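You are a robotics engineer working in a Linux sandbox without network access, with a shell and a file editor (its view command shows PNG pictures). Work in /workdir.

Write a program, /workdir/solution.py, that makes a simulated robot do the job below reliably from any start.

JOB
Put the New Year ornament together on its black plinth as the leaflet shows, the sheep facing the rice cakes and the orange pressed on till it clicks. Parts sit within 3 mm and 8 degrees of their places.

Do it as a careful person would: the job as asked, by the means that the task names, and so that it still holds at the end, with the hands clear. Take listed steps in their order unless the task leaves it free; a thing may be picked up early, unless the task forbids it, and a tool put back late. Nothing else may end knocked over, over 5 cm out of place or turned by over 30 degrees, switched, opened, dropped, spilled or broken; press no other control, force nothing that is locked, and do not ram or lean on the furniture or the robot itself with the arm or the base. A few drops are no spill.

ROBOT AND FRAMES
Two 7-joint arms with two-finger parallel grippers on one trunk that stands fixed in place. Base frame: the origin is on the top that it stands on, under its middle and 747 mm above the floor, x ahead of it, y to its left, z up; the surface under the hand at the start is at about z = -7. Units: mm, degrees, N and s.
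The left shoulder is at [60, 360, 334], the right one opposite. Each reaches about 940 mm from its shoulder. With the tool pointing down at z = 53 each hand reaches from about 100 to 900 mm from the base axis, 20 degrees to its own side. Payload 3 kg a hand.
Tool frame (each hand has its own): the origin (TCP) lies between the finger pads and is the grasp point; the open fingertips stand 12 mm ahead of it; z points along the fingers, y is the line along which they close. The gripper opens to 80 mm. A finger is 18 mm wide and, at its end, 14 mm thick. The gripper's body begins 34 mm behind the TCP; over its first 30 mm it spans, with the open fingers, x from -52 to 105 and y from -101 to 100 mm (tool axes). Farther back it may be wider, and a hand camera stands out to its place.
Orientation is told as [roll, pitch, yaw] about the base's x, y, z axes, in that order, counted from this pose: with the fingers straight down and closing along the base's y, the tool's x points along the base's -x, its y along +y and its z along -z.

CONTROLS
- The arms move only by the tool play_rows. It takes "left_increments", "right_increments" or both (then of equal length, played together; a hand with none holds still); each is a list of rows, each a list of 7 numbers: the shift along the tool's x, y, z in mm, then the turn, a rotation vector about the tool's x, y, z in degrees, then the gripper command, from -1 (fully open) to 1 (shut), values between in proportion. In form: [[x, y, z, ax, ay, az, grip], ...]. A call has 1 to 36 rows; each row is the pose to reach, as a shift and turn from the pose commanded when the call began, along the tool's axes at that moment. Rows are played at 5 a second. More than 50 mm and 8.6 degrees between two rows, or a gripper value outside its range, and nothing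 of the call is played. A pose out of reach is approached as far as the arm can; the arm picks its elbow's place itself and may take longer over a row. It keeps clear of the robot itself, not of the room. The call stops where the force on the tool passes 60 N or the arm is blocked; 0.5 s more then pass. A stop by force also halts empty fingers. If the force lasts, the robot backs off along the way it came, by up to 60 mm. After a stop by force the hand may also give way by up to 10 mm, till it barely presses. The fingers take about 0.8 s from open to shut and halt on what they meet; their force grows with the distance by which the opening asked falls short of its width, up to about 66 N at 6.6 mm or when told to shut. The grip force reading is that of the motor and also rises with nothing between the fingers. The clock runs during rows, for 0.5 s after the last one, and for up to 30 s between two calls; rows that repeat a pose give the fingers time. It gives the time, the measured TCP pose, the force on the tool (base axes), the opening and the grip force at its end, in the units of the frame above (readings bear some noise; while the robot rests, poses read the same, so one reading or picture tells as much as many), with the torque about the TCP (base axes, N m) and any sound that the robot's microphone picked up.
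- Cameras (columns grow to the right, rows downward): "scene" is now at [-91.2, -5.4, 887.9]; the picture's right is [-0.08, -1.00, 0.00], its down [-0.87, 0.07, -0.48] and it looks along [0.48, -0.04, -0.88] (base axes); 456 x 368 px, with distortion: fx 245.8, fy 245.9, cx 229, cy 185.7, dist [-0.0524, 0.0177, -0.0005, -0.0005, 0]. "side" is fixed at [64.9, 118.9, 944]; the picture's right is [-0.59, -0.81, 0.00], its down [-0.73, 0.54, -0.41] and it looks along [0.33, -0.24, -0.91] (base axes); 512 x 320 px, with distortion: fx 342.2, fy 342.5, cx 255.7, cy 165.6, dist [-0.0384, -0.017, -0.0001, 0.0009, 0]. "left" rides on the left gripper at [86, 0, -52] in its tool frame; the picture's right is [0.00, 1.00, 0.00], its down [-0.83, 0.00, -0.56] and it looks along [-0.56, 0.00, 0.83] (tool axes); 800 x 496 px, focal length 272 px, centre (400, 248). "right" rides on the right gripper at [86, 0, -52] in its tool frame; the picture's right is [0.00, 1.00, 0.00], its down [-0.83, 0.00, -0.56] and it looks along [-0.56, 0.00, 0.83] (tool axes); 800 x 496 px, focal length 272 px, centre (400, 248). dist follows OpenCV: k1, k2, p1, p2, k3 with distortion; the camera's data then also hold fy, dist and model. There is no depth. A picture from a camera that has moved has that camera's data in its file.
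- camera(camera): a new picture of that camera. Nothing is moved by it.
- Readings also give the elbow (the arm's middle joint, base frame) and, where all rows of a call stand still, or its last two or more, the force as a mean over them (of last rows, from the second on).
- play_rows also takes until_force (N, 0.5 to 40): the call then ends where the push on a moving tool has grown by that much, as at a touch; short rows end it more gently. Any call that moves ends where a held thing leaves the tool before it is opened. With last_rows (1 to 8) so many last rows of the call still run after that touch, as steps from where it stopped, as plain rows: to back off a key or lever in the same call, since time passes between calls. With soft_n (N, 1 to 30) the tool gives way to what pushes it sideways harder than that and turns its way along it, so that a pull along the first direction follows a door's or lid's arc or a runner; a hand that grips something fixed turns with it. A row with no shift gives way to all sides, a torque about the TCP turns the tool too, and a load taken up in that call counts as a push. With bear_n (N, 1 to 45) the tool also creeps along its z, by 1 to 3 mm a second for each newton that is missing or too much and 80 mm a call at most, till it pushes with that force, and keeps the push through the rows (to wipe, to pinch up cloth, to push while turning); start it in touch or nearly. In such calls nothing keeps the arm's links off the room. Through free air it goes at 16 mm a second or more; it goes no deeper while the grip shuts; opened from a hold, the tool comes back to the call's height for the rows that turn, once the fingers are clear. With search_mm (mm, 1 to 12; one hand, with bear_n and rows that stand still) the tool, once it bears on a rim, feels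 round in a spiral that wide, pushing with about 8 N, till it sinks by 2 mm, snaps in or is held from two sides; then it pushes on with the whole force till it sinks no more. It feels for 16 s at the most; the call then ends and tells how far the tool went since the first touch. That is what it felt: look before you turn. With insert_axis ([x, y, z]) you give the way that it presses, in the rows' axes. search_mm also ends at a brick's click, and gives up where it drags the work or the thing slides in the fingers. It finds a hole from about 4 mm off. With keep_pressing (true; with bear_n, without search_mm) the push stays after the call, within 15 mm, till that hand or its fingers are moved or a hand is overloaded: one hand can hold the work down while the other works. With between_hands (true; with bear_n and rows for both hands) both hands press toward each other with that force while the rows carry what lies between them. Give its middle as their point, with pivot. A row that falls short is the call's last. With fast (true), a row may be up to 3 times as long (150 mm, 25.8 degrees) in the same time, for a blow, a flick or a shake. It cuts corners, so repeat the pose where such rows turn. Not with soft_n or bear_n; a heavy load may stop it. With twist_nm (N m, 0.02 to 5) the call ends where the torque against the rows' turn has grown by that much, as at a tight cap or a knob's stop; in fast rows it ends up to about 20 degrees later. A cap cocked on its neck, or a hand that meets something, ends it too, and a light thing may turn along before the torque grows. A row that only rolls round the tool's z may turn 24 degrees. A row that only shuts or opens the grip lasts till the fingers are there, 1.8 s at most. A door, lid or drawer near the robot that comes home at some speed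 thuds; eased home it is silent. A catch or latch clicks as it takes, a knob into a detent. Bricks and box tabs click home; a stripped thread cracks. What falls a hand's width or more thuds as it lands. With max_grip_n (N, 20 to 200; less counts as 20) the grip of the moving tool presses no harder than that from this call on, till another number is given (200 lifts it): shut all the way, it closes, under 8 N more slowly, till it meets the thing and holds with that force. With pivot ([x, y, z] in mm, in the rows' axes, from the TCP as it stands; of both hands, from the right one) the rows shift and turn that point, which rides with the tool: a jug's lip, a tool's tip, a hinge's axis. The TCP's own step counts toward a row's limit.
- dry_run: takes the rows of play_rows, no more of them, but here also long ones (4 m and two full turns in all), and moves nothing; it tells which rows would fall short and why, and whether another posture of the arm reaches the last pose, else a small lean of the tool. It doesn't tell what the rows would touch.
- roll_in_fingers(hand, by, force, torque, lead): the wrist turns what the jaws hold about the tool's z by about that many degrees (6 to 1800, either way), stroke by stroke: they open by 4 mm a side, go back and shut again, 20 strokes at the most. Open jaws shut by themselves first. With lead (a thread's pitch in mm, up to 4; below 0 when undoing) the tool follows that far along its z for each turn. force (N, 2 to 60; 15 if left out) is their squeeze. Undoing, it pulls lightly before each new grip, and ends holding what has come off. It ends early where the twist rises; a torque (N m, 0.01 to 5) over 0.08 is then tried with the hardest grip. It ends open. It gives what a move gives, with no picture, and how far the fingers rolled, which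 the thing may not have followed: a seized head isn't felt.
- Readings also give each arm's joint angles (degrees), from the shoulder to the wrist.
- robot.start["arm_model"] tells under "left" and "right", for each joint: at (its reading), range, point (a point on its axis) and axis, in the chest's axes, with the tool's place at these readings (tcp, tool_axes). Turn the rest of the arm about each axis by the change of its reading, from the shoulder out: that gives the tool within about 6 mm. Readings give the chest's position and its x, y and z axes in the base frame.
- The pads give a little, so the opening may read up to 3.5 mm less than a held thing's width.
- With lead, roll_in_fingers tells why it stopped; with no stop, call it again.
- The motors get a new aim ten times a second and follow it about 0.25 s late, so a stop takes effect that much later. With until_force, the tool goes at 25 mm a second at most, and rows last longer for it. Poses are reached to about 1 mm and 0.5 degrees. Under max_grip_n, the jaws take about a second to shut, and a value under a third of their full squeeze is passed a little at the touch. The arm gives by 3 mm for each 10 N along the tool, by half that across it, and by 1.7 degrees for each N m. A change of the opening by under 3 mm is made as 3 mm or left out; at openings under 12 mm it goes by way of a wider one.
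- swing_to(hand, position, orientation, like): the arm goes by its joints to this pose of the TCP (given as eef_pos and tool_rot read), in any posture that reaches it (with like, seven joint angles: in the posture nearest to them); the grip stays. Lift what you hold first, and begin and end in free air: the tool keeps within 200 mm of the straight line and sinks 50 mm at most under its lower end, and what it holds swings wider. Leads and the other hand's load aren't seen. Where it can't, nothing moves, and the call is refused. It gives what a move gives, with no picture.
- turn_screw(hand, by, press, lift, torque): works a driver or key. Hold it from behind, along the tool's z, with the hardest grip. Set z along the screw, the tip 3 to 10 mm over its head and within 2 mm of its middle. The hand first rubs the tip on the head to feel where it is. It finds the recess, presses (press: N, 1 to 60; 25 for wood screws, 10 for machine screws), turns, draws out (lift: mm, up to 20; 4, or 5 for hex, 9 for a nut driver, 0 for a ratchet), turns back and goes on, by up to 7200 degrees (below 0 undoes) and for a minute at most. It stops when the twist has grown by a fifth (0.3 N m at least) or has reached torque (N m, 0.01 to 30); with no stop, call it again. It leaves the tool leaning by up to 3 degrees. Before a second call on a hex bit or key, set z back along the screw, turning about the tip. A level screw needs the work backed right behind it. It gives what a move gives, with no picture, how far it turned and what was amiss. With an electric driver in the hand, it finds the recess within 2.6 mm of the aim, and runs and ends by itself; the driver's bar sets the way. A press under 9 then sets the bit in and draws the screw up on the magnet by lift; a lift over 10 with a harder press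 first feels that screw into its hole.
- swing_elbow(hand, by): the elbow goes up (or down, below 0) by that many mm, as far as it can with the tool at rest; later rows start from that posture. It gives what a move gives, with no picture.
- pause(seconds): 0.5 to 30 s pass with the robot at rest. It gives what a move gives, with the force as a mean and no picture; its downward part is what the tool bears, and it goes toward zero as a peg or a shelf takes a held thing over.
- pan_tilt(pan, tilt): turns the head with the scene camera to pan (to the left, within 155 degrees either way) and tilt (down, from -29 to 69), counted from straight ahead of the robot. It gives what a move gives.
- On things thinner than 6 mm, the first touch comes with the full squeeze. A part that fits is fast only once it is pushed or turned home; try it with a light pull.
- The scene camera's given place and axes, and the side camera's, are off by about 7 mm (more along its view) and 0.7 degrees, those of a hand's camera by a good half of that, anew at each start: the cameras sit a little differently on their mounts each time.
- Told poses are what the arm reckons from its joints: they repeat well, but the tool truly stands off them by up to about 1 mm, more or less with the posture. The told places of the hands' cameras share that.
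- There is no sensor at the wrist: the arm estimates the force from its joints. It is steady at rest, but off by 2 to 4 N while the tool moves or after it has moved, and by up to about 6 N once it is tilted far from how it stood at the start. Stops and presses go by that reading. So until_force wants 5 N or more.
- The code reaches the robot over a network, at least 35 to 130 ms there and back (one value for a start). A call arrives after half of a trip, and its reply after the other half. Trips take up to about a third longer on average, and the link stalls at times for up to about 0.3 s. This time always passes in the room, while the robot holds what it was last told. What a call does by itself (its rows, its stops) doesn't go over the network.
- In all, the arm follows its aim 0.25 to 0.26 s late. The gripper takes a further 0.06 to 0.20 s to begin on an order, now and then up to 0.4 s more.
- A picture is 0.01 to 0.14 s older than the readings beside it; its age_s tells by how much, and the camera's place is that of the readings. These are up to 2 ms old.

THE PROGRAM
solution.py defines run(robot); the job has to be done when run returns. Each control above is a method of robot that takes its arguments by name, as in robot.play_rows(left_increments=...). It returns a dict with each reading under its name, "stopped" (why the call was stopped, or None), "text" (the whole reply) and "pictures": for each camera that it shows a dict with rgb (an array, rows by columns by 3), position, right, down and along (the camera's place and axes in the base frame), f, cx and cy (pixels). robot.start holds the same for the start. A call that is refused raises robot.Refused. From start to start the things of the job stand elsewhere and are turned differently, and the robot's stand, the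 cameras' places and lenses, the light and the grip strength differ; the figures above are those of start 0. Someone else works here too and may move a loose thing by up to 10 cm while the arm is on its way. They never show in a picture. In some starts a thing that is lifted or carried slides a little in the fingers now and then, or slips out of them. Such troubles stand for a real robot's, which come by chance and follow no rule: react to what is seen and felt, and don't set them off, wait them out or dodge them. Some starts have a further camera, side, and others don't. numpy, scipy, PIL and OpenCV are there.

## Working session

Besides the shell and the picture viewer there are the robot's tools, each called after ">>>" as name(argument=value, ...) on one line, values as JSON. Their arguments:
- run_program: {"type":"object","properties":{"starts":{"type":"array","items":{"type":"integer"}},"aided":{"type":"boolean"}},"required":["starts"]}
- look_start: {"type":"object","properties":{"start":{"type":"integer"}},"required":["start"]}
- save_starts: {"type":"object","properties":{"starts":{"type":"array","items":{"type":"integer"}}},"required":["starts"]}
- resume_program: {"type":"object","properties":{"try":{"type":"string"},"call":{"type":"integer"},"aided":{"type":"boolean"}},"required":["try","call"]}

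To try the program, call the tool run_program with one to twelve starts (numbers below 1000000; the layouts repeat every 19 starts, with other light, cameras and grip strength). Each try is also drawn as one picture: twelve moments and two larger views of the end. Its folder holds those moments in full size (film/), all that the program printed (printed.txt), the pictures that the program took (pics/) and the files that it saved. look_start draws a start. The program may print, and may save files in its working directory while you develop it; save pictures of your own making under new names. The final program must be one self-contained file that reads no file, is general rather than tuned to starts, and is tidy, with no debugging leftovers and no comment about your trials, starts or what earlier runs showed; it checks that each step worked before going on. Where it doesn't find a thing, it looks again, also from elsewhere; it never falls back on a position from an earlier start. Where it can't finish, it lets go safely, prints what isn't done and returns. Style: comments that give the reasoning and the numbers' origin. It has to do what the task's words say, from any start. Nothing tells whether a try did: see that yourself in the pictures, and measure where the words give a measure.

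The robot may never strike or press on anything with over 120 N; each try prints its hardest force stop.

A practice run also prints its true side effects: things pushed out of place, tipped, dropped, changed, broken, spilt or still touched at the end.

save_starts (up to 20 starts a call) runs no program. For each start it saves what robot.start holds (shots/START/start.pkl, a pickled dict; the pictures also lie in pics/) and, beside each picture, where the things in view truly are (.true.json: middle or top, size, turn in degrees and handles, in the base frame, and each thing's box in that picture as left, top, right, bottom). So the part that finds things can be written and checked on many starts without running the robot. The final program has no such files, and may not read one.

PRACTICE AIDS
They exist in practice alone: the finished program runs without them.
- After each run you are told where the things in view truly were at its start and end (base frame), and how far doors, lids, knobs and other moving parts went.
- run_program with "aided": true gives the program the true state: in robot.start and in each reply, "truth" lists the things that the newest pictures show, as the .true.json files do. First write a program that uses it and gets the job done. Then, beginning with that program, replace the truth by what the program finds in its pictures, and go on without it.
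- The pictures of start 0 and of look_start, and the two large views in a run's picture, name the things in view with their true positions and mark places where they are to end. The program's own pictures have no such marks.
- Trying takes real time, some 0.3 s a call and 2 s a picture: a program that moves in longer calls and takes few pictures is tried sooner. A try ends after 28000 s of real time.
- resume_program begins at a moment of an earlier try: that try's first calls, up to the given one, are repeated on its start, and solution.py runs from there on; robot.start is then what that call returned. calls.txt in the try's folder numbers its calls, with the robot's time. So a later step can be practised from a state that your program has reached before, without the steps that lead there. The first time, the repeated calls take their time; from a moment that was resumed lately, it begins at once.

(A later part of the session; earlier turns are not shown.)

```bash
cd /workdir && cat src/60_job*
```

```text
# ---------------------------------------------------------------- the job

HIGH = 365.0  # a swing that begins this high stays over the leaflet
BLIND = 185.0  # and at this height the hand is over any part, seen or not
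PARKED = 90.0  # the bearing, to its own side, of an arm that waits
ENTERED = 3.5  # a part that is this far below a socket's rim is past its chamfer
# Where a part that met a rim is tried next. It is least sure along the tool's x, which the camera looks along.
MISSES = [(0, 0, 0), (1.2, 0, 0), (-1.2, 0, 0), (0, 1.2, 0), (0, -1.2, 0), (2.5, 0, 0), (-2.5, 0, 0)]
TRIES = 14  # looks, detours and tries for one step


class Job:
    def __init__(self, robot):
        self.robot, self.scene = robot, Scene()
        self.arms = [Arm(robot, side) for side in SIDE]
        self.busy = None  # the arm that is over the table
        self.tried = []  # the hands' poses at the grips that were tried in this step
        self.unsure = False  # whether something has gone wrong since the last look round
        self.clicked, self.presses = False, 0  # whether the orange has clicked, and how often it was pushed from above

    # ---- getting about

    def rise(self, arm):
        """Take the hand up from among the things, and upright if there is room for that."""
        if arm.pose[2, 3] > HIGH - 10:
            return
        planner, (x, y, _) = Planner(self.scene, leeway=1.5), arm.pose[:3, 3] - arm.shoulder
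        bearing, out = np.clip(np.degrees(np.arctan2(y, x)), -50, 50), np.clip(np.hypot(x, y), 380, 560)
        above = raised(arm.pose, HIGH - arm.pose[2, 3])
        spot = (*(arm.shoulder + carry(spin(bearing), (out, 0, 0)))[:2], HIGH)
        goals = [tool_pose(spot, unfold(above)[3] + turn) for turn in (0, 45, -45)] + [frame(spot - above[:3, 3]) @ above]
        for goal in goals:
            way = planner.route(arm, arm.joints, arm.pose, goal, arm.gap, arm.held)
            if way and arm.gets_along(way[0]):
                return arm.travel(*way[0])
        # Hemmed in: straight up as far as the robot lets it, and once it is over everything, away from the robot.
        arm.play(line(arm.pose, above))
        if BLIND < arm.pose[2, 3] < HIGH - 10:
            arm.play(line(arm.pose, frame((330 - arm.pose[0, 3], -arm.pose[1, 3] / 2, 0)) @ arm.pose))
            arm.play(line(arm.pose, raised(arm.pose, HIGH - arm.pose[2, 3])))

    def park(self):
        if self.busy:
            self.rise(self.busy)
            self.busy.swing(self.busy.posture(PARKED * SIDE[self.busy.side]))
            self.busy = None

    def employ(self, arm, joints):
        """Bring that arm over the table, with the other out of its way."""
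        self.rise(arm) if self.busy is arm else self.park()
        self.busy = arm
        arm.swing(joints)

    def way_to(self, arm, goal, lowest=0.0):
        """The legs of a way to that pose, or None. An empty hand may first swing to a fresh posture."""
        planner = Planner(self.scene)
        for joints in [None] * (self.busy is arm) + ([] if arm.held else list(planner.postures(arm, goal))):
            if joints is not None:
                if not planner.route(arm, joints, arm.model.forward(joints)[0], goal, OPEN, None, lowest):
                    continue
                self.employ(arm, joints)
            way = planner.route(arm, arm.joints, arm.pose, goal, OPEN, arm.held, lowest)
            if way and arm.gets_along(way[0]):
                return way[0]

    def approach(self, arm, legs):
        """Follow a route, making sure before the way down that nothing there has been moved."""
        arm.travel(*legs[:2])
        for thing in self.recheck([arm.look()]):
            raise Trouble(f'the {thing.name} has been moved')
        arm.travel(legs[2])

    # ---- looking

    def look_at(self, arm, target, distance, yaw=0.0, pitch=34.0):
        """A picture of the target, from farther off if need be, or None where the arm can't get there.
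        At this pitch the camera looks straight down."""
        pose = spin(yaw) @ frame(turn=(0, pitch, 0)) @ DOWN
        for way in distance, distance + 100:
            pose[:3, 3] = np.array((*target[:2], self.scene.table + 20)) - pose[:3, :3] @ (CAMERA + way * SIGHT)
            legs = self.way_to(arm, pose, BLIND)
            if legs:
                arm.travel(legs[0])
                arm.opening = arm.opening if arm.held else OPEN
                arm.travel(*legs[1:])
                return arm.look()

    def sweep(self, arm, places, distance):
        """Pictures from over these places, which are told for the left arm and mirrored for the right."""
        views = [self.look_at(arm, (x, y * SIDE[arm.side]), distance) for x, y in places]
        return [view for view in views if view]

    def handiest(self, place):
        return min(self.arms, key=lambda arm: stretch_cost(arm, tool_pose((*place[:2], 200))) - 0.3 * (arm is self.busy))

    def calibrate(self, arm, views):
        """Measure the plinth from several sides, which also gives the kit's size, the table's height and how
        this hand's camera sits. Gives the pictures and the plinth, with the kit's size in its pose."""
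        scene = self.scene
        score, plinth = scene.find('plinth', scene.chart(views, ((340, 0), (240, 340)), 4))
        scene.plinth = plinth
        for turn, pitch, distance in (0, 34, 270), (-85, 0, 230), (0, 0, 230), (85, 0, 230):
            views = views + [self.look_at(arm, plinth.middle, distance, turn - 45 * SIDE[arm.side], pitch)]
        views = [view for view in views if view]
        plinth = Thing('plinth', Shape(MODELS['plinth']), plinth.pose @ np.diag([scene.scale] * 3 + [1]))
        slack, tries = (10, 10, 6, 0.1, 0.1, 5), []
        for depth in 0, -6, 6:  # the camera's place along its view is the least sure
            arm.mount_error = frame((0, 0, depth))
            rough = fit(plinth, views[:-3], slack, (8, 6, 4, 3, 2, 2), calibrate=0.02)
            fine = fit(rough, views, slack, (14, 10, 7, 5, 3, 2, 2, 1.5), calibrate=0.02)
            tries.append((min(support(fine, [view])[0] for view in views[-4:]), fine, arm.mount_error))
            if tries[-1][0] > 0.4:
                break
        score, plinth, arm.mount_error = max(tries, key=lambda t: t[0])
        if score < DOUBTED or len(views) < 4:
            raise Trouble('the plinth is not where it was first seen')
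        return views, plinth

    def survey(self):
        """Find the leaflet, the plinth and the parts."""
        scene, measured, overview = self.scene, [], []
        for arm in self.arms:
            arm.move(raised(arm.pose, max(0, HIGH - arm.pose[2, 3])))
        for arm in self.arms:
            arm.swing(arm.posture(PARKED * SIDE[arm.side]))
        for arm in self.arms:
            for attempt in range(4):
                arm.mount_error = np.eye(4)
                views = self.sweep(arm, [(370 - 30 * attempt, 200), (370 - 30 * attempt, -30)], 400)
                scene.leaflet = scene.leaflet or scene.find('leaflet', scene.chart(views, ((450, 0), (350, 450)), 6), (-150, -30))[1]
                try:
                    measured.append(self.calibrate(arm, views))
                    break
                except Trouble:
                    if attempt == 3:
                        raise
            overview += self.sweep(arm, [(340, 30), (400, 200), (400, 380)], 300)
        # Both hands have to agree on the kit's size and on the table.
        scene.resize(np.mean([norm(plinth.pose[:3, 0]) for _, plinth in measured]))
        scene.table = np.mean([plinth.pose[2, 3] for _, plinth in measured])
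        for views, plinth in measured:
            plinth = Thing('plinth', scene.shapes['plinth'], frame((*plinth.pose[:2, 3], scene.table)) @ spin(heading(plinth.pose)))
            pose = fit(plinth, views, (3, 3, 0.01, 0.1, 0.1, 2), (3, 2, 1.5), pivot=frame(plinth.pose[:3, 3]), calibrate=1e-6).pose
            scene.plinth = plinth.at(frame((*pose[:2, 3], scene.table)) @ spin(heading(pose)))
        scene.leaflet = scene.settle(scene.grounded(scene.leaflet), overview, [])[1]
        scene.find_missing(overview)
        if scene.missing():
            self.search_table(0)

    def search_table(self, attempt):
        """Look all over the table for missing parts, from other places at each attempt."""
        places = [(x + 25 * (attempt % 3), y + 40 * (attempt % 4)) for x, y in ((260, -20), (400, 0), (440, 180), (400, 380))]
        views = [view for arm in sorted(self.arms, key=lambda arm: arm is not self.busy) for view in self.sweep(arm, places, 280)]
        self.recheck(views)
        self.scene.find_missing(views)

    def look_round(self):
        """After a mishap: see what has changed round the hand, and find again what is missing there."""
        scene, arm = self.scene, self.busy or self.arms[0]
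        near = arm.pose[:2, 3]
        attitude = (unfold(arm.pose)[3], 10) if arm.held else (0, 34)  # what is held isn't swung about
        arm = arm if arm.held else self.handiest(near)
        views = [self.look_at(arm, near + shift, 300, *attitude) for shift in ((0, 60), (0, -60), (-50, 0))]
        views = [view for view in views if view]
        self.recheck(views)
        if views and not arm.held:
            scene.find_missing(views, (near, (230, 230)))
        self.unsure = bool(arm.held) and len(scene.missing()) > 1  # that has to wait till the hand is empty

    def recheck(self, views):
        """Follow the plinth if it has been moved, and forget what the pictures show to be gone from its place."""
        scene, gone = self.scene, []
        for thing in [scene.plinth] + scene.trays + scene.loose:
            others = scene.others(thing)
            seeing = [view for view in views if view.shows(view.project(thing.middle), 15) and norm(view.pose[:3, 3] - thing.middle) < 400]
            score, shown = support(thing, seeing, others)
            if shown > 60 and score < DOUBTED:
                score, seen = scene.pin_down(thing, seeing, others)
                if score > SURE:
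                    scene.move_plinth(seen.pose) if thing is scene.plinth else setattr(thing, 'pose', seen.pose)
                elif score < FOUND:
                    gone.append(thing)
        if scene.plinth in gone:
            score, plinth = scene.find('plinth', scene.chart(views, (scene.plinth.middle[:2], (240, 240)), 4))
            if score > FOUND:
                scene.move_plinth(plinth.pose)
        scene.trays = [tray for tray in scene.trays if tray not in gone]
        scene.loose = [part for part in scene.loose if part not in gone]
        return gone

    def watch_held(self, arm, view, felt=None):
        """Measure how the part sits in the fingers; it may have slid down between the pads, or turned there.
        Among many guesses one may fit by chance, so a slide has to fit clearly better, unless it was felt too."""
        others, view.held = self.scene.others(), []
        down = -arm.pose[2, :3] * (1, 0, 1)

        def fitted(ways, turns, slack, reach):
            guesses = [arm.held.at(arm.pose @ frame(down * way, turn) @ arm.taken) for way in ways for turn in turns]
            return best_fit(guesses, [view], slack, reach, others, arm.pose)

        straight = [(0, 0, 0)]
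        score, seen = fitted([0], straight, (0.8, 0.7, 0.7, 0.7, 1, 1.5), 5)
        slides = [(0.02 if felt else 0.1, fitted([felt] if felt else (3, 6, 10, 15), straight, (1, 0.7, 2, 0.7, 1.5, 1.5), 6))]
        if arm.held.name in ('bamboo', 'orange'):  # the pads don't square these
            slides.append((0.06, fitted([0], [(tilt, 0, 0) for tilt in (-4, 4, -11, 11)], (0.8, 0.7, 0.7, 3, 1, 1.5), 5)))
        if score < SURE:
            slides.append((0.15, fitted((0, 5, 11), [(0, turn, 0) for turn in (-10, 10, -22, 22)], (3, 0.7, 3, 1, 6, 2), 8)))
        for gain, (slid_score, slid) in slides:
            if slid_score > max(score + gain, FOUND):
                score, seen, arm.taken = slid_score, slid, inv(arm.pose) @ slid.pose
        arm.held, view.held = seen.at(inv(arm.pose) @ seen.pose), [seen]
        return score

    def watch_plinth(self, view, step):
        """Measure the plinth, which is light and may have been nudged. The fit may tilt it a little to take up
        the camera's errors, so it is levelled again about the place where the step's part enters."""
        scene = self.scene
        score, plinth = scene.pin_down(scene.grounded(scene.plinth), [view], scene.others(scene.plinth), 8)
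        if score > FOUND:
            entry = (step.seat + step.depth * UP) * scene.scale
            scene.move_plinth(frame(carry(plinth.pose, entry)) @ spin(heading(plinth.pose)) @ frame(-entry))
        return score

    def sits(self, step, view):
        """Whether the picture shows that step's part well within the job's 3 mm and 8 degrees of its seat."""
        scene, part = self.scene, self.scene.placed[step]
        self.watch_plinth(view, step)
        leans, yaws = (0, -3, 3) if step.name in RACKS else [0], range(-30, 31, 15) if step.name == 'bamboo' else [0]
        guesses = [part.at(part.pose @ frame(turn=(lean, 0, yaw))) for lean in leans for yaw in yaws]
        score, seen = best_fit(guesses, [view], (0.7, 0.7, 2, 3, 3, 12), 5, scene.others(part), part.pose)
        error = inv(part.pose) @ seen.pose
        turn = angle_between(error[:3, 2], UP) if step.name in ROUND else norm(turn_of(error))
        if step.name == 'bamboo' and scene.best_twin(seen, [view], scene.others(part))[0] > score + CLEARLY:
            return False
        return score > FOUND and norm(error[:3, 3]) < 2.4 and turn < 6

    def front_view(self, turn):
        """A picture of the ornament, taken that many degrees round from its front."""
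        plinth = self.scene.plinth
        return self.look_at(self.handiest(plinth.middle), plinth.middle, 250, heading(plinth.pose) + 90 + turn, 0)

    def verify(self, step, views):
        """Make sure that a part sits in its place, looking from other sides while that is in doubt.
        If it doesn't, it counts as loose again: on its socket's rim, or somewhere yet to be found."""
        scene, views = self.scene, list(views)
        if any(self.sits(step, view) for view in views):
            return
        for view in filter(None, map(self.front_view, (0, 60, -60))):
            self.recheck([view])
            views.append(view)
            if self.sits(step, view):
                return
        part = scene.placed.pop(step)
        guesses = [part.at(part.pose @ frame((0, 0, height), turn)) for height in np.arange(0, step.depth + 4, 6)
                   for turn in ((0, 0, 0), (15, 0, 0), (-15, 0, 0), (0, 15, 0), (0, -15, 0))]
        score, seen = best_fit(guesses, views[-3:], (4, 4, 4, 8, 8, 12), 8, scene.others())
        if score > FOUND:
            scene.loose.append(seen)
        raise Trouble(f'the {step.name} does not sit in its place')

    # ---- handling

    def fetch(self, part, goals, depth):
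        """Take a part in a grip that gets it to one of the goals; False if there is no such grip."""
        for pick in itertools.islice(Planner(self.scene, part).picks(self.arms, part, goals, depth, self.tried), 8):
            self.employ(pick.arm, pick.joints)
            if pick.arm.gets_along(pick.legs + pick.rest):
                self.tried.append((pick.arm, pick.tool))
                part.pose = pick.tool @ inv(pick.grip.pose)  # a round part's yaw is whatever suits the grip
                self.take(part, pick)
                return True
        return False

    def take(self, part, pick):
        """Grip a part and lift it."""
        scene, arm, grip = self.scene, pick.arm, pick.grip
        arm.opening = min(grip.width + SPARE, OPEN)
        self.approach(arm, pick.legs)
        scene.loose.remove(part)  # whatever goes wrong from here on, it has to be found anew
        views = []
        for way in 30, 25:
            views.append(arm.look())
            score, seen = scene.pin_down(part, views, scene.others(), 4)
            if min(score, support(seen, views[-1:], scene.others())[0] + 0.1) < FOUND or norm(seen.middle - part.middle) > 8:
                raise Trouble(f'the {part.name} is not where it was')
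            if scene.best_twin(seen, views, scene.others())[0] > score + CLEARLY:
                raise Trouble(f'the {part.name} is turned another way than it seemed')
            tool = seen.pose @ grip.pose
            arm.move(backed(tool, way), 20)
        if arm.feel(tool, step=3) < 3:
            arm.grip(0)
        if arm.opening or abs(arm.gap + 1.5 - grip.width) > 3.5:  # the pads give by up to 3 mm
            self.let_go(arm)
            raise Trouble(f'the fingers did not get round the {part.name}')
        # The pads centre the part and square it; what the hand is off in their plane remains.
        error = inv(arm.pose) @ tool
        arm.taken = frame(error[:3, 3] * (1, 0, 1), turn_of(error) * (0, 1, 0)) @ inv(grip.pose)
        arm.held, arm.width = part.at(arm.taken), arm.gap
        arm.move(scene.lifted(arm.pose, part), 8)
        self.watch_held(arm, arm.look())
        if apart(inv(arm.held.pose), grip.pose)[0] > (10 if part.name == 'screen' else 4.5):  # too little hold is left
            if self.set_down(arm, seen.pose, (arm.pose - tool)[2, 3]):
                raise Trouble(f'the {part.name} slid in the fingers as it was lifted')

    def let_go(self, arm):
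        arm.held = None
        arm.grip(arm.opening or arm.gap + 1 + RELEASE)
        arm.move(backed(arm.pose, HOVER), 15)

    def bring(self, arm, goals, depth):
        """Carry the held part to over one of the goals, by way of another posture if need be.
        Gives that goal, or None if there is no way in this grip."""
        planner, grip = Planner(self.scene, leeway=1.5), Grip(inv(arm.held.pose), arm.gap + 1, 0)
        options = planner.placings(arm, arm.held, grip, goals, depth)
        for joints in [None] + [joints for _, goal in options[:2] for joints in planner.postures(arm, goal @ grip.pose)]:
            if joints is not None:
                if not any(planner.carries(arm, joints, arm.model.forward(joints)[0], arm.held, grip, options, depth)):
                    continue
                self.employ(arm, joints)
            for goal, legs, rest in planner.carries(arm, arm.joints, arm.pose, arm.held, grip, options, depth):
                if arm.gets_along(legs + rest):
                    self.approach(arm, legs)
                    return goal

    def aim(self, arm, step, goal):
        """Line the held part up just over its socket, with both in one picture so that the camera's errors
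        cancel. Gives the goal as it is seen now, or None if the way has to be planned anew."""
        scene = self.scene
        offset, planned = inv(scene.seat(step)) @ goal, goal @ inv(arm.held.pose)
        for closer in True, False:
            view = arm.look()
            self.watch_held(arm, view)
            if self.watch_plinth(view, step) < DOUBTED:
                raise Trouble('the plinth is not where it was')
            goal = scene.seat(step) @ offset
            tool = goal @ inv(arm.held.pose)
            way, turn = apart(tool, planned)
            if way > 8 or turn > 4:
                return None
            if closer:
                arm.move(raised(tool, step.depth * scene.scale + 6), 10)
        return goal

    def lower(self, arm, goal, depth):
        """Let the held part down into a socket that deep; True if it went in. Where it meets the rim, a round part
        is rubbed about on it. That would turn any other in the fingers, so those are tried a little to each side."""
        name, start = arm.held.name, arm.pose

        def short():
            return (arm.pose @ arm.held.pose - goal)[2, 3]

        for miss in carry(spin(unfold(start)[3]), MISSES[:1] if name in ROUND else MISSES):
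            tool = frame(miss) @ goal @ inv(arm.held.pose)
            if apart(tool, start)[1] > 5:  # it has turned in the fingers, and the hand may not have room to follow
                break
            arm.place(raised(tool, min(depth + 2, short())))
            arm.feel(raised(tool, -1.5))
            if short() > 2.5:  # it may have slid down in the fingers by that much, and be at the bottom
                self.watch_held(arm, arm.look(), short())
            if name in ROUND and short() > depth - ENTERED:
                arm.search(4)
            if 2 < short() < depth - ENTERED:  # it is in, but rubs
                arm.feel(raised(arm.pose, -short() - 3), 18)
            if short() < (4 if name in RACKS else depth - ENTERED):  # a board that is barely in would topple
                return True
            arm.move(raised(arm.pose, max(depth - short(), 0) + 4), 5)
        return False

    def press(self, arm, forces):
        """Push down with each of these forces till the orange clicks; the stop comes some 8 N late."""
        for force in forces:
            if not arm.clicked:
                arm.feel(raised(arm.pose, -5 - 0.4 * force), force)  # the arm gives by 0.3 mm a newton
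        self.clicked = arm.clicked

    def press_from_above(self, step):
        """The click takes up to 42 N, which is more than a grip passes on; so push with the shut fingertips."""
        scene, part = self.scene, self.scene.placed[step]
        planner, height = Planner(scene, part), part.shape.corners[:, 2].max()
        stances = [tool_pose((0, 0, height + 12), yaw) for yaw in range(0, 360, 30)]
        options = [(planner.stance_cost(part.pose @ stance, 0, part) + stretch_cost(arm, part.pose @ stance), arm, stance)
                   for arm in self.arms for stance in stances]
        for _, arm, stance in sorted((option for option in options if option[0] < np.inf), key=lambda option: option[0]):
            legs = self.way_to(arm, raised(part.pose @ stance, 40))
            if legs:
                self.approach(arm, legs)
                if not self.sits(step, arm.look()):
                    self.verify(step, [])
                    continue
                arm.clicked = False
                arm.grip(0)
                arm.place(raised(part.pose @ stance, 8))
                arm.feel(raised(part.pose @ stance, -4))
                self.press(arm, (25, 40, 40))
                arm.move(raised(arm.pose, HOVER), 15)
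                arm.grip(OPEN)
                return self.verify(step, [arm.look()])

    def insert(self, arm, step):
        """Put the held part into its socket or on the peg and let go; or set it down if that fails in this grip."""
        scene, part, depth = self.scene, arm.held, step.depth * self.scene.scale
        arm.clicked = False
        for _ in range(3):
            goal = self.bring(arm, scene.goals(step), depth)
            if goal is None:
                break
            try:
                goal = self.aim(arm, step, goal)
                if goal is None or not self.lower(arm, goal, depth):
                    continue
                if step.name == 'orange':
                    self.press(arm, [22])
            except Slip as slip:  # from right over its place, it may well have dropped into it
                print(slip)
            scene.placed[step] = part.at(scene.seat(step))
            self.let_go(arm)
            return self.verify(step, [arm.look()])
        known = list(scene.loose)
        self.put_down(arm, scene.seat(step))
        scene.loose = [other for other in scene.loose if other in known]  # it may have been seen wrongly
        raise Trouble(f'the {step.name} would not go in from this grip')

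    def set_down(self, arm, goal, depth):
        """Lower the held part to a resting place right under it and let go; False if something is in the way."""
        scene, part = self.scene, arm.held.at(goal)
        if not self.lower(arm, goal, depth):
            return False
        self.let_go(arm)
        score, seen = scene.pin_down(part, [arm.look()], scene.others())
        if score > FOUND and goal[2, 2] > 0.95:
            scene.loose.append(seen)
        else:  # it may have rolled or toppled
            self.unsure = True
        return True

    def put_down(self, arm, seat, goals=None):
        """Carry the held part to one of the goals and set it down, or else wherever this grip allows."""
        scene, depth = self.scene, RACK_DEPTH * self.scene.scale
        anywhere = Planner(scene).waypoints(arm.held.at(arm.pose @ arm.held.pose), seat)
        for goals in itertools.chain([goals] if goals else [], anywhere):
            goal = self.bring(arm, goals, depth)
            if goal is not None:
                view = arm.look()
                self.watch_held(arm, view)
                for tray in scene.trays:
                    if tray.name == arm.held.name + ' tray':  # a rack has to be hit to a millimetre
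                        seen = scene.grounded(scene.pin_down(tray, [view], scene.others(tray), 4)[1])
                        goal, tray.pose = seen.pose @ inv(tray.pose) @ goal, seen.pose
                if self.set_down(arm, goal, depth):
                    return
        raise Trouble(f'there is no place to set the {arm.held.name} down')

    # ---- the steps

    def is_done(self, step):
        return step in self.scene.placed and (step.name != 'orange' or self.clicked or self.presses >= 3)

    def advance(self, step, attempt):
        """Do the next thing that a step needs: find its part, make it fit to be taken, put it in, or press it home."""
        scene, arm, seat = self.scene, self.busy, self.scene.seat(step)
        if step in scene.placed:
            self.presses += 1
            return self.press_from_above(step)
        if arm and arm.held:
            return self.insert(arm, step) if arm.held.name == step.name else self.put_down(arm, seat)
        parts = [part for part in scene.loose if part.name == step.name]
        for part in parts:
            if self.fetch(part, scene.goals(step), step.depth * scene.scale):
                return self.insert(self.busy, step)
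        for part in parts:
            for other, goals in Planner(scene, part).detours(self.arms, part, step):
                if self.fetch(other, goals, RACK_DEPTH * scene.scale):
                    return self.put_down(self.busy, seat, goals)
        scene.loose = [part for part in scene.loose if part not in parts]  # they may have been seen wrongly
        self.search_table(attempt)

    def do(self, step):
        """One step of the leaflet, taken up again from how things are after any mishap."""
        self.tried = []
        for attempt in range(TRIES):
            try:
                if self.unsure:
                    self.look_round()
                self.advance(step, attempt)
            except (Trouble, self.robot.Refused) as trouble:
                print(f'{step.name}: {trouble}')
                self.unsure = True
            if self.is_done(step):
                return
        raise Trouble(f'the {step.name} could not be put in its place')

    def inspect(self):
        """See that no later step has upset an earlier one. The clicked orange holds the cakes."""
        views = [view for view in map(self.front_view, (35, -35)) if view]
        self.recheck(views)
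        for step in STEPS:
            if step.name not in ROUND:
                try:
                    self.verify(step, views)
                except Trouble as trouble:
                    print(trouble)
                    self.unsure = True

    def assemble(self):
        self.survey()
        for _ in range(3):
            for step in STEPS:
                if not self.is_done(step):
                    self.do(step)
            self.inspect()
            if len(self.scene.placed) == len(STEPS):
                return

    def finish(self):
        """Leave with empty hands, clear of the work."""
        arm = self.busy
        try:
            if arm and arm.held:
                self.put_down(arm, self.scene.plinth.pose)
        except Trouble:
            if arm.held:
                arm.feel(raised(arm.pose, self.scene.table - arm.pose[2, 3]))
                self.let_go(arm)
        self.park()


def run(robot):
    job = Job(robot)
    for stage in job.assemble, job.finish:
        try:
            stage()
        except (Trouble, robot.Refused) as trouble:
            print('Stopped:', trouble)
    left = [step.name for step in STEPS if step not in job.scene.placed]
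    if left:
        print('Not in place:', ', '.join(left))
    elif not job.clicked:
        print('All parts are in place, but the orange was not heard to click.')
    else:
        print('The ornament is together.')
```

```bash
cd /workdir && cat src/20_kit.py src/40_vision.py
```

```text
# ---------------------------------------------------------------- the kit
# Sizes are those of the kit at full size, measured in pictures from many sides; all its parts share one
# scale, which is measured at each start. A model stands on z = 0 with its front to -y, as in the leaflet.

def cane(x, y, height):
    """A bamboo cane and its slanted cut, which faces the front."""
    stem, cut = lathe([(5.2, 30), (5.2, height)], (x, y), 12), lathe([(4.2, height - 1), (4.2, height + 0.1)], (x, y), 12)
    for points in stem[12:], cut:
        points[:, 2] += 1.28 * (points[:, 1] - y)
    return [('green', stem), ('cream', cut)]


def cake(radius, height):
    profile = [(radius - 4, 0), (radius, 5), (radius, height - 8), (radius - 3.5, height - 2.6), (radius * 0.44, height)]
    return [('white', lathe(profile, sides=32)), ('dark', lathe([(4.2, -0.05), (4.2, height + 0.05)], sides=16))]


def board(half, height):
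    """A board 6 mm thick, chamfered at its foot."""
    return np.vstack([box(half, 3, (1.8, height)), box(half - 1.8, 1.2, (0, 1.8))])


def disc(profile, at):
    """A lathed piece whose axis runs from front to back."""
    return lathe(profile, sides=16)[:, [0, 2, 1]] + at


def painted(paint, pieces):
    return [(paint, piece) for piece in pieces]


SLAB, STAND, PEG = 20, 52, 104  # heights of the plinth's top, of its offering stand and of the peg
FLOOR = 6  # and of a tray's floor
MODELS = {
    'plinth': [('black', box(108.7, 64, (0, SLAB))),
               *painted('red', walls((0, 54), (50.3, 3.3), 4.15, (SLAB, 31.8))),
               *painted('red', ring((-83, 26), 16.25, 19.75, (SLAB, 29)) + ring((83, 26), 16.25, 19.75, (SLAB, 29))),
               *painted('red', walls((-78, -40), (14.2, 3.3), 4.15, (SLAB, 31.8))),
               *painted('red', walls((78, -40), (16.3, 11.3), 3.15, (SLAB, 26.8))),
               *[(paint, box(half, (-12 - half, -12 + half), z)) for paint, half, z in (
                   ('wood', 24, (SLAB, 48.4)), ('wood', 39.2, (48.4, STAND - 0.1)), ('red', 35.85, (50, STAND)),
                   ('white', 31.1, (50, STAND + 0.1)))],
               ('wood', lathe([(3.95, STAND), (3.95, PEG - 1.5), (2.9, PEG)], (0, -12), 16))],
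    'screen': [('black', board(50, 115)), ('gold', box(47.2, 3.05, (3, 112))),
               ('red', disc([(16.2, -3.1), (16.2, 3.1)], (0, 0, 90.5)))],
    'bamboo': [('wood', lathe([(16, 0), (16, 34)])), ('pine', lathe([(15.2, 34), (15.6, 36), (9, 41)])),
               *[('dark', lathe([(16.2, z - 0.6), (16.2, z + 0.6)])) for z in (14.5, 26.5)],
               *cane(0, 6, 73.8), *cane(-5.2, -3, 59.9), *cane(5.2, -3, 59.9)],
    'large cake': cake(28, 23),
    'small cake': cake(22, 19),
    'orange': [('orange', lathe([(10, 0), (15, 6), (15, 16.2), (7.7, 24)])),
               ('pine', lathe([(3, 23), (3, 24.5)], sides=12)), ('hole', lathe([(4.1, -0.05), (4.1, 1)], sides=12))],
    'sign': [('wood', board(14, 64))],
    'sheep': [('black', box(15.7, 10.7, (0, 8))), ('white', lump((1.2, 0, 20.7), (16.7, 11.3, 11.1), 0.49)),
              ('wood', lump((-16.4, 0, 31.8), (8.2, 7.2, 7.9), 0.6)), ('red', lump((1.3, 0, 25.1), (3.7, 10.6, 6.9), 0.13)),
              *[('gold', disc([(4.2, -1.5), (5.2, 0), (4.2, 1.5)], (-12, y, 35.2))) for y in (-8.5, 8.5)]],
    'tray': painted('grey', [box(86, 96, (0, FLOOR)), *walls((0, 0), (86, 96), 4, (0, 11))]),
    # The leaflet is an A3 sheet on an easel, of the same size with any kit.
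    'leaflet': [('paper', np.array([[x, y, z] for x in (-210, 210) for y, z in ((-96, 5), (-94, 5), (52, 263), (54, 263))]))],
    'easel': [('paper', np.array([[x, y, z] for x in (-210, 210) for y, z in ((-98, 0), (-98, 7), (50, 266), (56, 266), (96, 0))]))]}
RACKS = {'screen': (20, 65, FLOOR), 'sign': (40, 50, FLOOR)}  # where on their trays these two stand
RACK_DEPTH = 18
for part, half in ('screen', 51), ('sign', 15):
    MODELS[part + ' tray'] = MODELS['tray'] + painted('grey', walls(RACKS[part][:2], (half, 3.8), 4.3, (FLOOR, FLOOR + RACK_DEPTH)))

# The ways that a loose part can lie, as rotation vectors; the first is upright.
ON_SIDE = [(0, 90, 0), (0, -90, 0), (90, 0, 0), (-90, 0, 0)]
RESTS = {'screen': [(0, 0, 0), (90, 0, 0)], 'sign': [(0, 0, 0), (90, 0, 0)],
         'large cake': [(0, tilt, 0) for tilt in (0, 90, 180)], 'small cake': [(0, tilt, 0) for tilt in (0, 90, 180)],
         'orange': [(0, tilt, 0) for tilt in (0, 50, 90, 137, 180)],  # the flats of its profile
         'bamboo': [(0, 0, 0), *ON_SIDE],
         'sheep': [(0, 0, 0), *ON_SIDE, (0, 165, 0)]}
ROUND = ('large cake', 'small cake', 'orange')
# Poses that a part may be mistaken for: a bamboo's three canes look much alike, and so do a round part's two ends.
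TWINS = {'bamboo': [spin(a) for a in range(30, 360, 30)],
         **{name: [frame((0, 0, 2 * waist), (180, 0, 0))] for name, waist in zip(ROUND, (11, 9, 11.6))}}

# The leaflet's steps: the part, its seat on the plinth, and how far over the seat its socket or the peg begins.
Step = collections.namedtuple('Step', 'name seat depth')
STEPS = [Step('screen', (0, 54, SLAB), 12), Step('bamboo', (-83, 26, SLAB), 9), Step('bamboo', (83, 26, SLAB), 9),
         Step('large cake', (0, -12, STAND), PEG - STAND), Step('small cake', (0, -12, 75), PEG - 75),
         Step('orange', (0, -12, 94), PEG - 94), Step('sign', (-78, -40, SLAB), 12), Step('sheep', (78, -40, SLAB), 7)]

# Where a part may be pinched: a point between the pads, the yaws of the hand (0 closes from front to back),
# and a cost for a hold that is less sure. The pads always meet a part squarely, or they would squeeze it out.
PINCHES = {'screen': [((0, 0, 88), (0, 180), 0), ((0, 0, 98), (0, 180), 0.6)],
           'sign': [((0, 0, 53), (0, 180), 0), ((0, 0, 53), (90, 270), 0.5)],
           'bamboo': [((0, 0, 52), (60, 90, 120, 240, 270, 300), 0), ((0, 0, 52), (30, 150, 210, 330), 0.3),
                      ((0, 0, 52), (0, 180), 1), ((0, 0, 24), range(0, 360, 15), 0.1)],
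           'large cake': [((0, 0, 11), [0], 0)], 'small cake': [((0, 0, 9), [0], 0)], 'orange': [((0, 0, 12), [0], 0)],
           'sheep': [((2, 0, 23), (0, 180), 0), ((0, 0, 27), (90, 270), 0.5)]}


# ---------------------------------------------------------------- seeing
# A thing is measured by laying its model's edges on the edges in pictures of the hands' cameras.

LEAST, TYPICAL, MOST = np.array(list(PAINTS.values()), np.float32).transpose(2, 0, 1)
VIVID = [list(PAINTS).index(paint) for paint in ('red', 'orange', 'gold', 'green', 'white')]
BLUR = np.float32([0.06, 0.1, 0.2])  # how softly a paint's range ends, in each of its measures


def likeness(tones, paint):
    """1 where a colour lies in the paint's range, falling to 0 outside it."""
    excess = np.maximum(np.maximum(LEAST[paint] - tones, tones - MOST[paint]), 0) / BLUR
    return np.exp(-0.5 * (excess ** 2).sum(-1))


class Thing:
    """A model and where it is."""

    def __init__(self, name, shape, pose):
        self.name, self.shape, self.pose = name, shape, pose

    def at(self, pose):
        return Thing(self.name, self.shape, pose)

    @property
    def middle(self):
        return carry(self.pose, self.shape.middle)

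    @property
    def bottom(self):
        return carry(self.pose, self.shape.corners)[:, 2].min()

    def distance(self, other):
        """How far it is from another thing; below 0 where it reaches into that."""
        return other.shape.distance(carry(inv(other.pose) @ self.pose, self.shape.cloud[::5])).min()

    def cast(self, origin, rays):
        back = inv(self.pose)
        return self.shape.cast(carry(back, origin), rays @ back[:3, :3].T)


class View:
    """A picture from a hand's camera."""

    def __init__(self, picture, arm):
        self.arm, self.tool, self.told = arm, arm.pose, frame(picture['position'])
        self.told[:3, :3] = Rotation.from_matrix(np.c_[picture['right'], picture['down'], picture['along']]).as_matrix()
        self.focal, self.centre = picture['f'], np.array([picture['cx'], picture['cy']]) - 0.5
        self.rgb = picture['rgb'].astype(np.float32)
        # Paper, fingers and cakes are white, so the palest tenth of the picture shows its colour cast.
        colours = self.rgb[::3, ::3].reshape(-1, 3)
        colours = colours[colours.max(1) <= max(249, np.median(colours.max(1)))]
        self.white = np.median(colours[colours.min(1) >= np.percentile(colours.min(1), 90)], 0) + 1
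        self.fingers = [Thing('finger', FINGER, self.tool @ finger) for finger in finger_frames(arm.gap)]
        self.held = [arm.held.at(self.tool @ arm.held.pose)] if arm.held else []

    @property
    def pose(self):
        return self.told @ self.arm.mount_error

    def project(self, points):
        local = carry(inv(self.pose), points)
        return self.centre + self.focal * local[..., :2] / np.maximum(local[..., 2:], 1)

    def rays(self, pixels):
        return np.c_[(pixels - self.centre) / self.focal, np.ones(len(pixels))] @ self.pose[:3, :3].T

    def shows(self, pixels, margin=4):
        return (np.abs(pixels - self.centre) < self.centre - margin).all(-1)

    def colours(self, pixels):
        return cv2.remap(self.rgb, pixels.astype(np.float32), None, cv2.INTER_LINEAR)

    def tones(self, colours):
        """The measures in which PAINTS are told; the 0.08 keeps the grain of dark places down."""
        return np.log(colours / self.white + 0.08) @ np.float32([[1, 0, 0.5], [-1, 1, 0.5], [0, -1, 0]])

    def hidden(self, points, others):
        """Which points lie behind the fingers, what they hold or the other things."""
        eye, hidden = self.pose[:3, 3], np.zeros(len(points), bool)
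        rays = points - eye
        lengths = norm(rays, axis=1)
        for other in self.fingers + self.held + list(others):
            to = other.middle - eye
            near = ~hidden & (norm(np.cross(rays, to), axis=1) < other.shape.radius * lengths)
            if near.any():
                hidden[near] = (1 - other.cast(eye, rays[near])[0]) * lengths[near] > 0.3
        return hidden


def outline(thing, eye, focal, spacing, wanted=None):
    """Points on the edges of a thing that show from the eye, spacing pixels apart; for each a step of one
    pixel across the edge, and the paints before and behind that step."""
    shape, back = thing.shape, inv(thing.pose)
    edges, origin = shape.edges, carry(back, eye)
    first, second = edges[:, 6:9] @ origin + edges[:, 9] > 0, edges[:, 10:13] @ origin + edges[:, 13] > 0
    sharp = (edges[:, 6:9] * edges[:, 10:13]).sum(1) < 0.5  # gentler creases are shaded smoothly
    edges = edges[(first != second) | first & sharp]
    a, b = carry(thing.pose, edges[:, :3]) - eye, carry(thing.pose, edges[:, 3:6]) - eye
    across = np.cross(a, b)
    lengths = focal * norm(across, axis=1) / (norm(a, axis=1) * norm(b, axis=1))
    marks = np.arange(spacing / 2, lengths.sum(), spacing)
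    k = np.searchsorted(np.cumsum(lengths), marks)
    rays = a[k] + ((np.cumsum(lengths)[k] - marks) / lengths[k])[:, None] * (b - a)[k]
    steps = across[k] * (norm(rays, axis=1) / norm(across[k], axis=1) / focal)[:, None]
    keep = np.flatnonzero(wanted(eye + rays)) if wanted else np.arange(len(rays))
    keep = keep[(1 - thing.cast(eye, rays[keep])[0]) * norm(rays[keep], axis=1) < 0.3]
    rays, steps = rays[keep], steps[keep]
    far, piece, face = [r.reshape(2, -1) for r in thing.cast(eye, np.vstack([rays - 0.7 * steps, rays + 0.7 * steps]))]
    paints, normals = np.where(np.isfinite(far), shape.paints[piece], 0), shape.planes[face, :3]
    jump = np.abs(np.diff(np.minimum(far, 9), axis=0))[0] * norm(rays, axis=1) > 4
    real = (paints[0] != paints[1]) | (paints[0] > 0) & (jump | ((normals[0] * normals[1]).sum(1) < 0.5))
    return eye + rays[real], steps[real], paints[:, real]


class Edges:
    """A thing's outline in one view, with the offset and the strength of the picture's edge at each point."""

    def __init__(self, thing, view, reach, others=(), spacing=3):
        points, steps, paints = outline(thing, view.pose[:3, 3], view.focal, spacing,
                                        lambda points: view.shows(view.project(points)))
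        clear = ~(view.hidden(points - 3 * steps, others) | view.hidden(points + 3 * steps, others))
        self.view, self.points, paints = view, points[clear], paints[:, clear]
        pixels = view.project(self.points)
        along = view.project(self.points + 0.01 * np.cross(self.points - view.pose[:3, 3], steps[clear])) - pixels
        along /= norm(along, axis=1)[:, None]
        self.normals = along @ [[0, -1], [1, 0]]
        self.counts = np.where(paints[0] == paints[1], 0.4, 1.0)  # a crease shows only in a lucky light
        self.offsets = self.strengths = np.zeros(0)
        if not len(pixels):
            return
        offsets = np.arange(-reach - 1.5, reach + 1.6, 0.5)
        lines = pixels[:, None] + offsets[:, None] * self.normals[:, None]
        strips = [view.colours(lines + side * along[:, None]) for side in (-1, 0, 1)]
        colours = sum(strips) / 3
        change, sideways = norm(colours[:, 2:] - colours[:, :-2], axis=2), norm(strips[2] - strips[0], axis=2)[:, 3:-3]
        before, here, after = change[:, 1:-3], change[:, 2:-2], change[:, 3:-1]
        tones = view.tones(colours)
        # An edge counts if it is distinct, runs the right way, and has the right paints on its two sides.
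        least = 4 + 0.05 * norm(colours[:, 3:-3], axis=2)
        strength = here ** 2 / (here ** 2 + least ** 2 + 0.6 * sideways ** 2) * (here >= before) * (here > after)
        seen, expected = (tones[:, 6:] - tones[:, :-6]) / BLUR, (TYPICAL[paints[1]] - TYPICAL[paints[0]]) / BLUR
        agreement = (seen * expected[:, None]).sum(2) / (norm(seen, axis=2) * norm(expected, axis=1)[:, None] + 1e-6)
        sure = np.clip(norm(expected, axis=1) / 2 - 0.5, 0, 1)[:, None]
        strength *= 1 - sure * np.clip(0.6 - 1.2 * agreement, 0, 1)
        strength *= (0.6 + 0.4 * likeness(tones[:, :-6], paints[0, :, None])) * (0.6 + 0.4 * likeness(tones[:, 6:], paints[1, :, None]))
        offsets = offsets[3:-3] + 0.25 * (before - after) / np.minimum(before - 2 * here + after, -1e-6)
        best = np.arange(len(pixels)), (strength * np.exp(-(np.minimum(np.abs(offsets), 99) / reach) ** 2)).argmax(1)
        self.strengths = strength[best]
        self.offsets = np.where(self.strengths > 0, offsets[best], 0)
        # The models are good to about 0.15 mm. Errors along an outline hang together, so many points
        # tell little more than twenty.
        noise = np.hypot(0.15 + reach / 15, 0.15 * view.focal / norm(self.points - view.pose[:3, 3], axis=1))
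        self.weights = self.strengths * self.counts / (1 + (self.offsets / (0.3 + reach / 4)) ** 2) ** 2
        self.weights *= 20 / (20 + len(pixels)) / noise ** 2

    def slopes(self):
        """How far the offsets move with a shift of each point (base axes), and with the camera's pose."""
        local = carry(inv(self.view.pose), self.points)
        slopes = self.view.focal / local[:, 2:] * np.c_[self.normals, -(self.normals * local[:, :2]).sum(1) / local[:, 2]]
        return slopes @ self.view.pose[:3, :3].T, -np.c_[slopes, np.radians(np.cross(local, slopes))]


def support(thing, views, others=()):
    """The share of a thing's outline that the pictures bear out, and how many of its points they show."""
    found = shown = 0
    for view in views:
        edges = Edges(thing, view, 2, others)
        found += (edges.counts * edges.strengths * np.exp(-(edges.offsets / 1.3) ** 2)).sum()
        shown += edges.counts.sum()
    return found / (shown + 3), shown


def fit(thing, views, slack, reaches, others=(), pivot=None, calibrate=0.0):
    """The thing moved onto its edges in the pictures, looking as many pixels far as each of reaches in turn.
    slack is how far it may be off, in shifts along and turns about the axes of pivot. With calibrate, the
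    share by which its size may be off, that size and the mounts of the cameras are fitted, too."""
    pivot = frame(thing.middle) if pivot is None else pivot
    arms = list(dict.fromkeys(view.arm for view in views)) if calibrate else []
    slack = np.r_[slack, calibrate or 1e-6, [3, 3, 5, 0.4, 0.4, 0.4] * len(arms)]
    unknowns = np.r_[np.zeros(7), [x for arm in arms for x in (*arm.mount_error[:3, 3], *turn_of(arm.mount_error))]]
    start = inv(pivot) @ thing.pose
    for reach in reaches:
        normal, pull = np.diag(slack ** -2.0), -unknowns / slack ** 2
        for view in views:
            edges = Edges(thing, view, reach, others, max(2.5, reach * 0.7))
            if len(edges.points):
                slopes, camera = edges.slopes()
                slopes, levers = slopes @ pivot[:3, :3], carry(inv(pivot), edges.points) - unknowns[:3]
                rows = np.column_stack([slopes, np.radians(np.cross(levers, slopes)), (levers * slopes).sum(1),
                                        *[camera * (arm is view.arm) for arm in arms]])
                normal += rows.T @ (rows * edges.weights[:, None])
                pull += rows.T @ (edges.offsets * edges.weights)
        unknowns += np.linalg.solve(normal, pull)
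        size = np.diag([1 + unknowns[6]] * 3 + [1]) if calibrate else np.eye(4)
        thing = thing.at(pivot @ frame(unknowns[:3], unknowns[3:6]) @ size @ start)
        for arm, error in zip(arms, unknowns[7:].reshape(-1, 6)):
            arm.mount_error = frame(error[:3], error[3:])
    return thing


def best_fit(guesses, views, slack, reach, others=(), pivot=None):
    """The support of the guess that fits best, and that guess fitted."""
    fits = [fit(guess, views, slack, np.geomspace(reach, 1.5, 5), others, pivot) for guess in guesses]
    return max(((support(thing, views, others)[0], thing) for thing in fits), key=lambda found: found[0])


class Map:
    """Pictures laid on level planes and averaged, to find where a model's view from above fits in."""
    TURNS = 8  # directions of edges that are told apart

    def __init__(self, views, centre, half, step, blind=()):
        self.views, self.step, self.layers = views, step, {}
        self.size = tuple(int(2 * h / step) for h in half)
        self.corner = np.array(centre[:2]) - half
        self.pictures = []
        for view in views:
            fine = step * view.focal / max(view.pose[2, 3] - centre[2], 80)  # pixels to a cell
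            clear = np.ones(view.rgb.shape[:2], np.uint8)
            for thing in view.fingers + view.held + list(blind):
                for piece in thing.shape.pieces:
                    cv2.fillConvexPoly(clear, cv2.convexHull(view.project(carry(thing.pose, piece)).astype(np.int32)), 0)
            self.pictures.append(np.dstack([cv2.GaussianBlur(view.rgb, (0, 0), 0.3 * fine), cv2.erode(clear, np.ones((9, 9)))]))

    def layer(self, height):
        """For each cell at that height, how like each paint it is and how like an edge in each direction."""
        if height not in self.layers:
            total, seen = np.zeros((len(PAINTS) + self.TURNS, *self.size[::-1]), np.float32), 0
            cells = np.array([[self.step, 0, self.corner[0]], [0, self.step, self.corner[1]], [0, 0, height], [0, 0, 1]])
            for view, picture in zip(self.views, self.pictures):
                lens = np.array([[view.focal, 0, view.centre[0]], [0, view.focal, view.centre[1]], [0, 0, 1]])
                warp = lens @ inv(view.pose)[:3] @ cells
                flat = cv2.warpPerspective(picture, warp, self.size, flags=cv2.INTER_LINEAR | cv2.WARP_INVERSE_MAP)
                depth = warp[2, 0] * np.arange(self.size[0]) + warp[2, 1] * np.arange(self.size[1])[:, None] + warp[2, 2]
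                weight = cv2.erode(flat[..., 3], np.ones((3, 3))) * (depth > 20) * np.float32(300 / np.maximum(depth, 150))
                tones = view.tones(flat[..., :3])
                gx, gy = [cv2.Sobel(tones / BLUR, -1, k, 1 - k, scale=1 / 8) for k in (1, 0)]
                xx, xy, yy = [(a * b) @ np.ones(3, np.float32) for a, b in ((gx, gx), (gx, gy), (gy, gy))]
                for paint in range(1, len(PAINTS)):
                    total[paint] += weight * likeness(tones, paint)
                for k, a in enumerate(np.arange(self.TURNS) * 2 * np.pi / self.TURNS):
                    along = np.maximum(((xx - yy) * float(np.cos(a)) + 2 * xy * float(np.sin(a))) / (xx + yy + 0.12), 0)
                    total[len(PAINTS) + k] += weight * cv2.dilate(along ** 2, np.ones((2, 2)))
                seen = seen + weight
            self.layers[height] = total / (seen + 0.3)
        return self.layers[height]

    def match(self, points, slopes, paints, weights, yaw):
        """For each cell, the weighted sum of what lies under a set of marks that is centred there and turned
        by yaw. A mark asks for its paint or, where it has none, for an edge with its slope."""
        (w, h), total, rise = self.size, np.zeros(self.size[::-1], np.float32), 2 * self.step
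        shifts = np.round(carry(spin(yaw), points)[:, :2] / self.step).astype(int)
        kinds = np.where(paints, paints, len(PAINTS) + np.round((slopes + yaw) * self.TURNS / 180).astype(int) % self.TURNS)
        for z, kind, (x, y), weight in zip(points[:, 2].tolist(), kinds, shifts.tolist(), weights.tolist()):
            layer = self.layer(rise * round(z / rise))
            total[max(-y, 0):h - y, max(-x, 0):w - x] += weight * layer[kind, max(y, 0):h + y, max(x, 0):w + x]
        return total

    def search(self, thing, yaws, count):
        """The best few places for a thing that lies as this one does, turned by any of the yaws."""
        thing = thing.at(frame((*-thing.middle[:2], 0)) @ thing.pose)
        eye, radius = thing.middle + 3000 * UP, thing.shape.radius
        points, steps, paints = outline(thing, eye, 3000 / self.step, max(1.0, radius / self.step / 12),
                                        lambda points: points[:, 2] < 150)  # what is higher shows in too few views
        # Each edge should show, with the thing's paint on its side of it and not on the other.
        marks = [(point, np.degrees(np.arctan2(step[1], step[0])), 0, 1) for point, step in zip(points, steps)]
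        for side, way in (0, -1), (1, 1):
            for point, step, paint, other in zip(points, steps, paints[side], paints[1 - side]):
                if paint and paint != other:
                    marks += [(point + way * step, 0, paint, 0.6), (point - way * step * (1 if other else 2), 0, paint, -0.6)]
        marks = [*map(np.array, zip(*marks))]
        scores = np.array([self.match(*marks, yaw) for yaw in yaws]) / len(points)
        # And none of its vivid paints may be missing.
        rays = np.c_[np.mgrid[-radius:radius:24j, -radius:radius:24j].reshape(2, -1).T, np.full(576, -3000)]
        far, piece, _ = thing.cast(eye, rays)
        hit = np.isfinite(far)
        points, paints = eye + rays[hit] * far[hit, None], thing.shape.paints[piece[hit]]
        for paint in VIVID:
            patch = points[paints == paint]
            if len(patch) > 0.06 * len(points):
                patch = patch[::len(patch) // 12 + 1]
                ones = np.ones(len(patch), int)
                scores *= np.minimum([0.3 + 1.4 * self.match(patch, ones, paint * ones, ones / len(ones), yaw) for yaw in yaws], 1)
        found, spread = [], int(max(12, radius / 3) / self.step)
        for _ in range(count):
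            k, y, x = np.unravel_index(scores.argmax(), scores.shape)
            place = frame((*(self.corner + (x * self.step, y * self.step)), 0)) @ spin(yaws[k])
            found.append(thing.at(place @ thing.pose))
            scores[np.abs(wrap(yaws - yaws[k])) < 60, max(y - spread, 0):y + spread, max(x - spread, 0):x + spread] = 0
        return found
```

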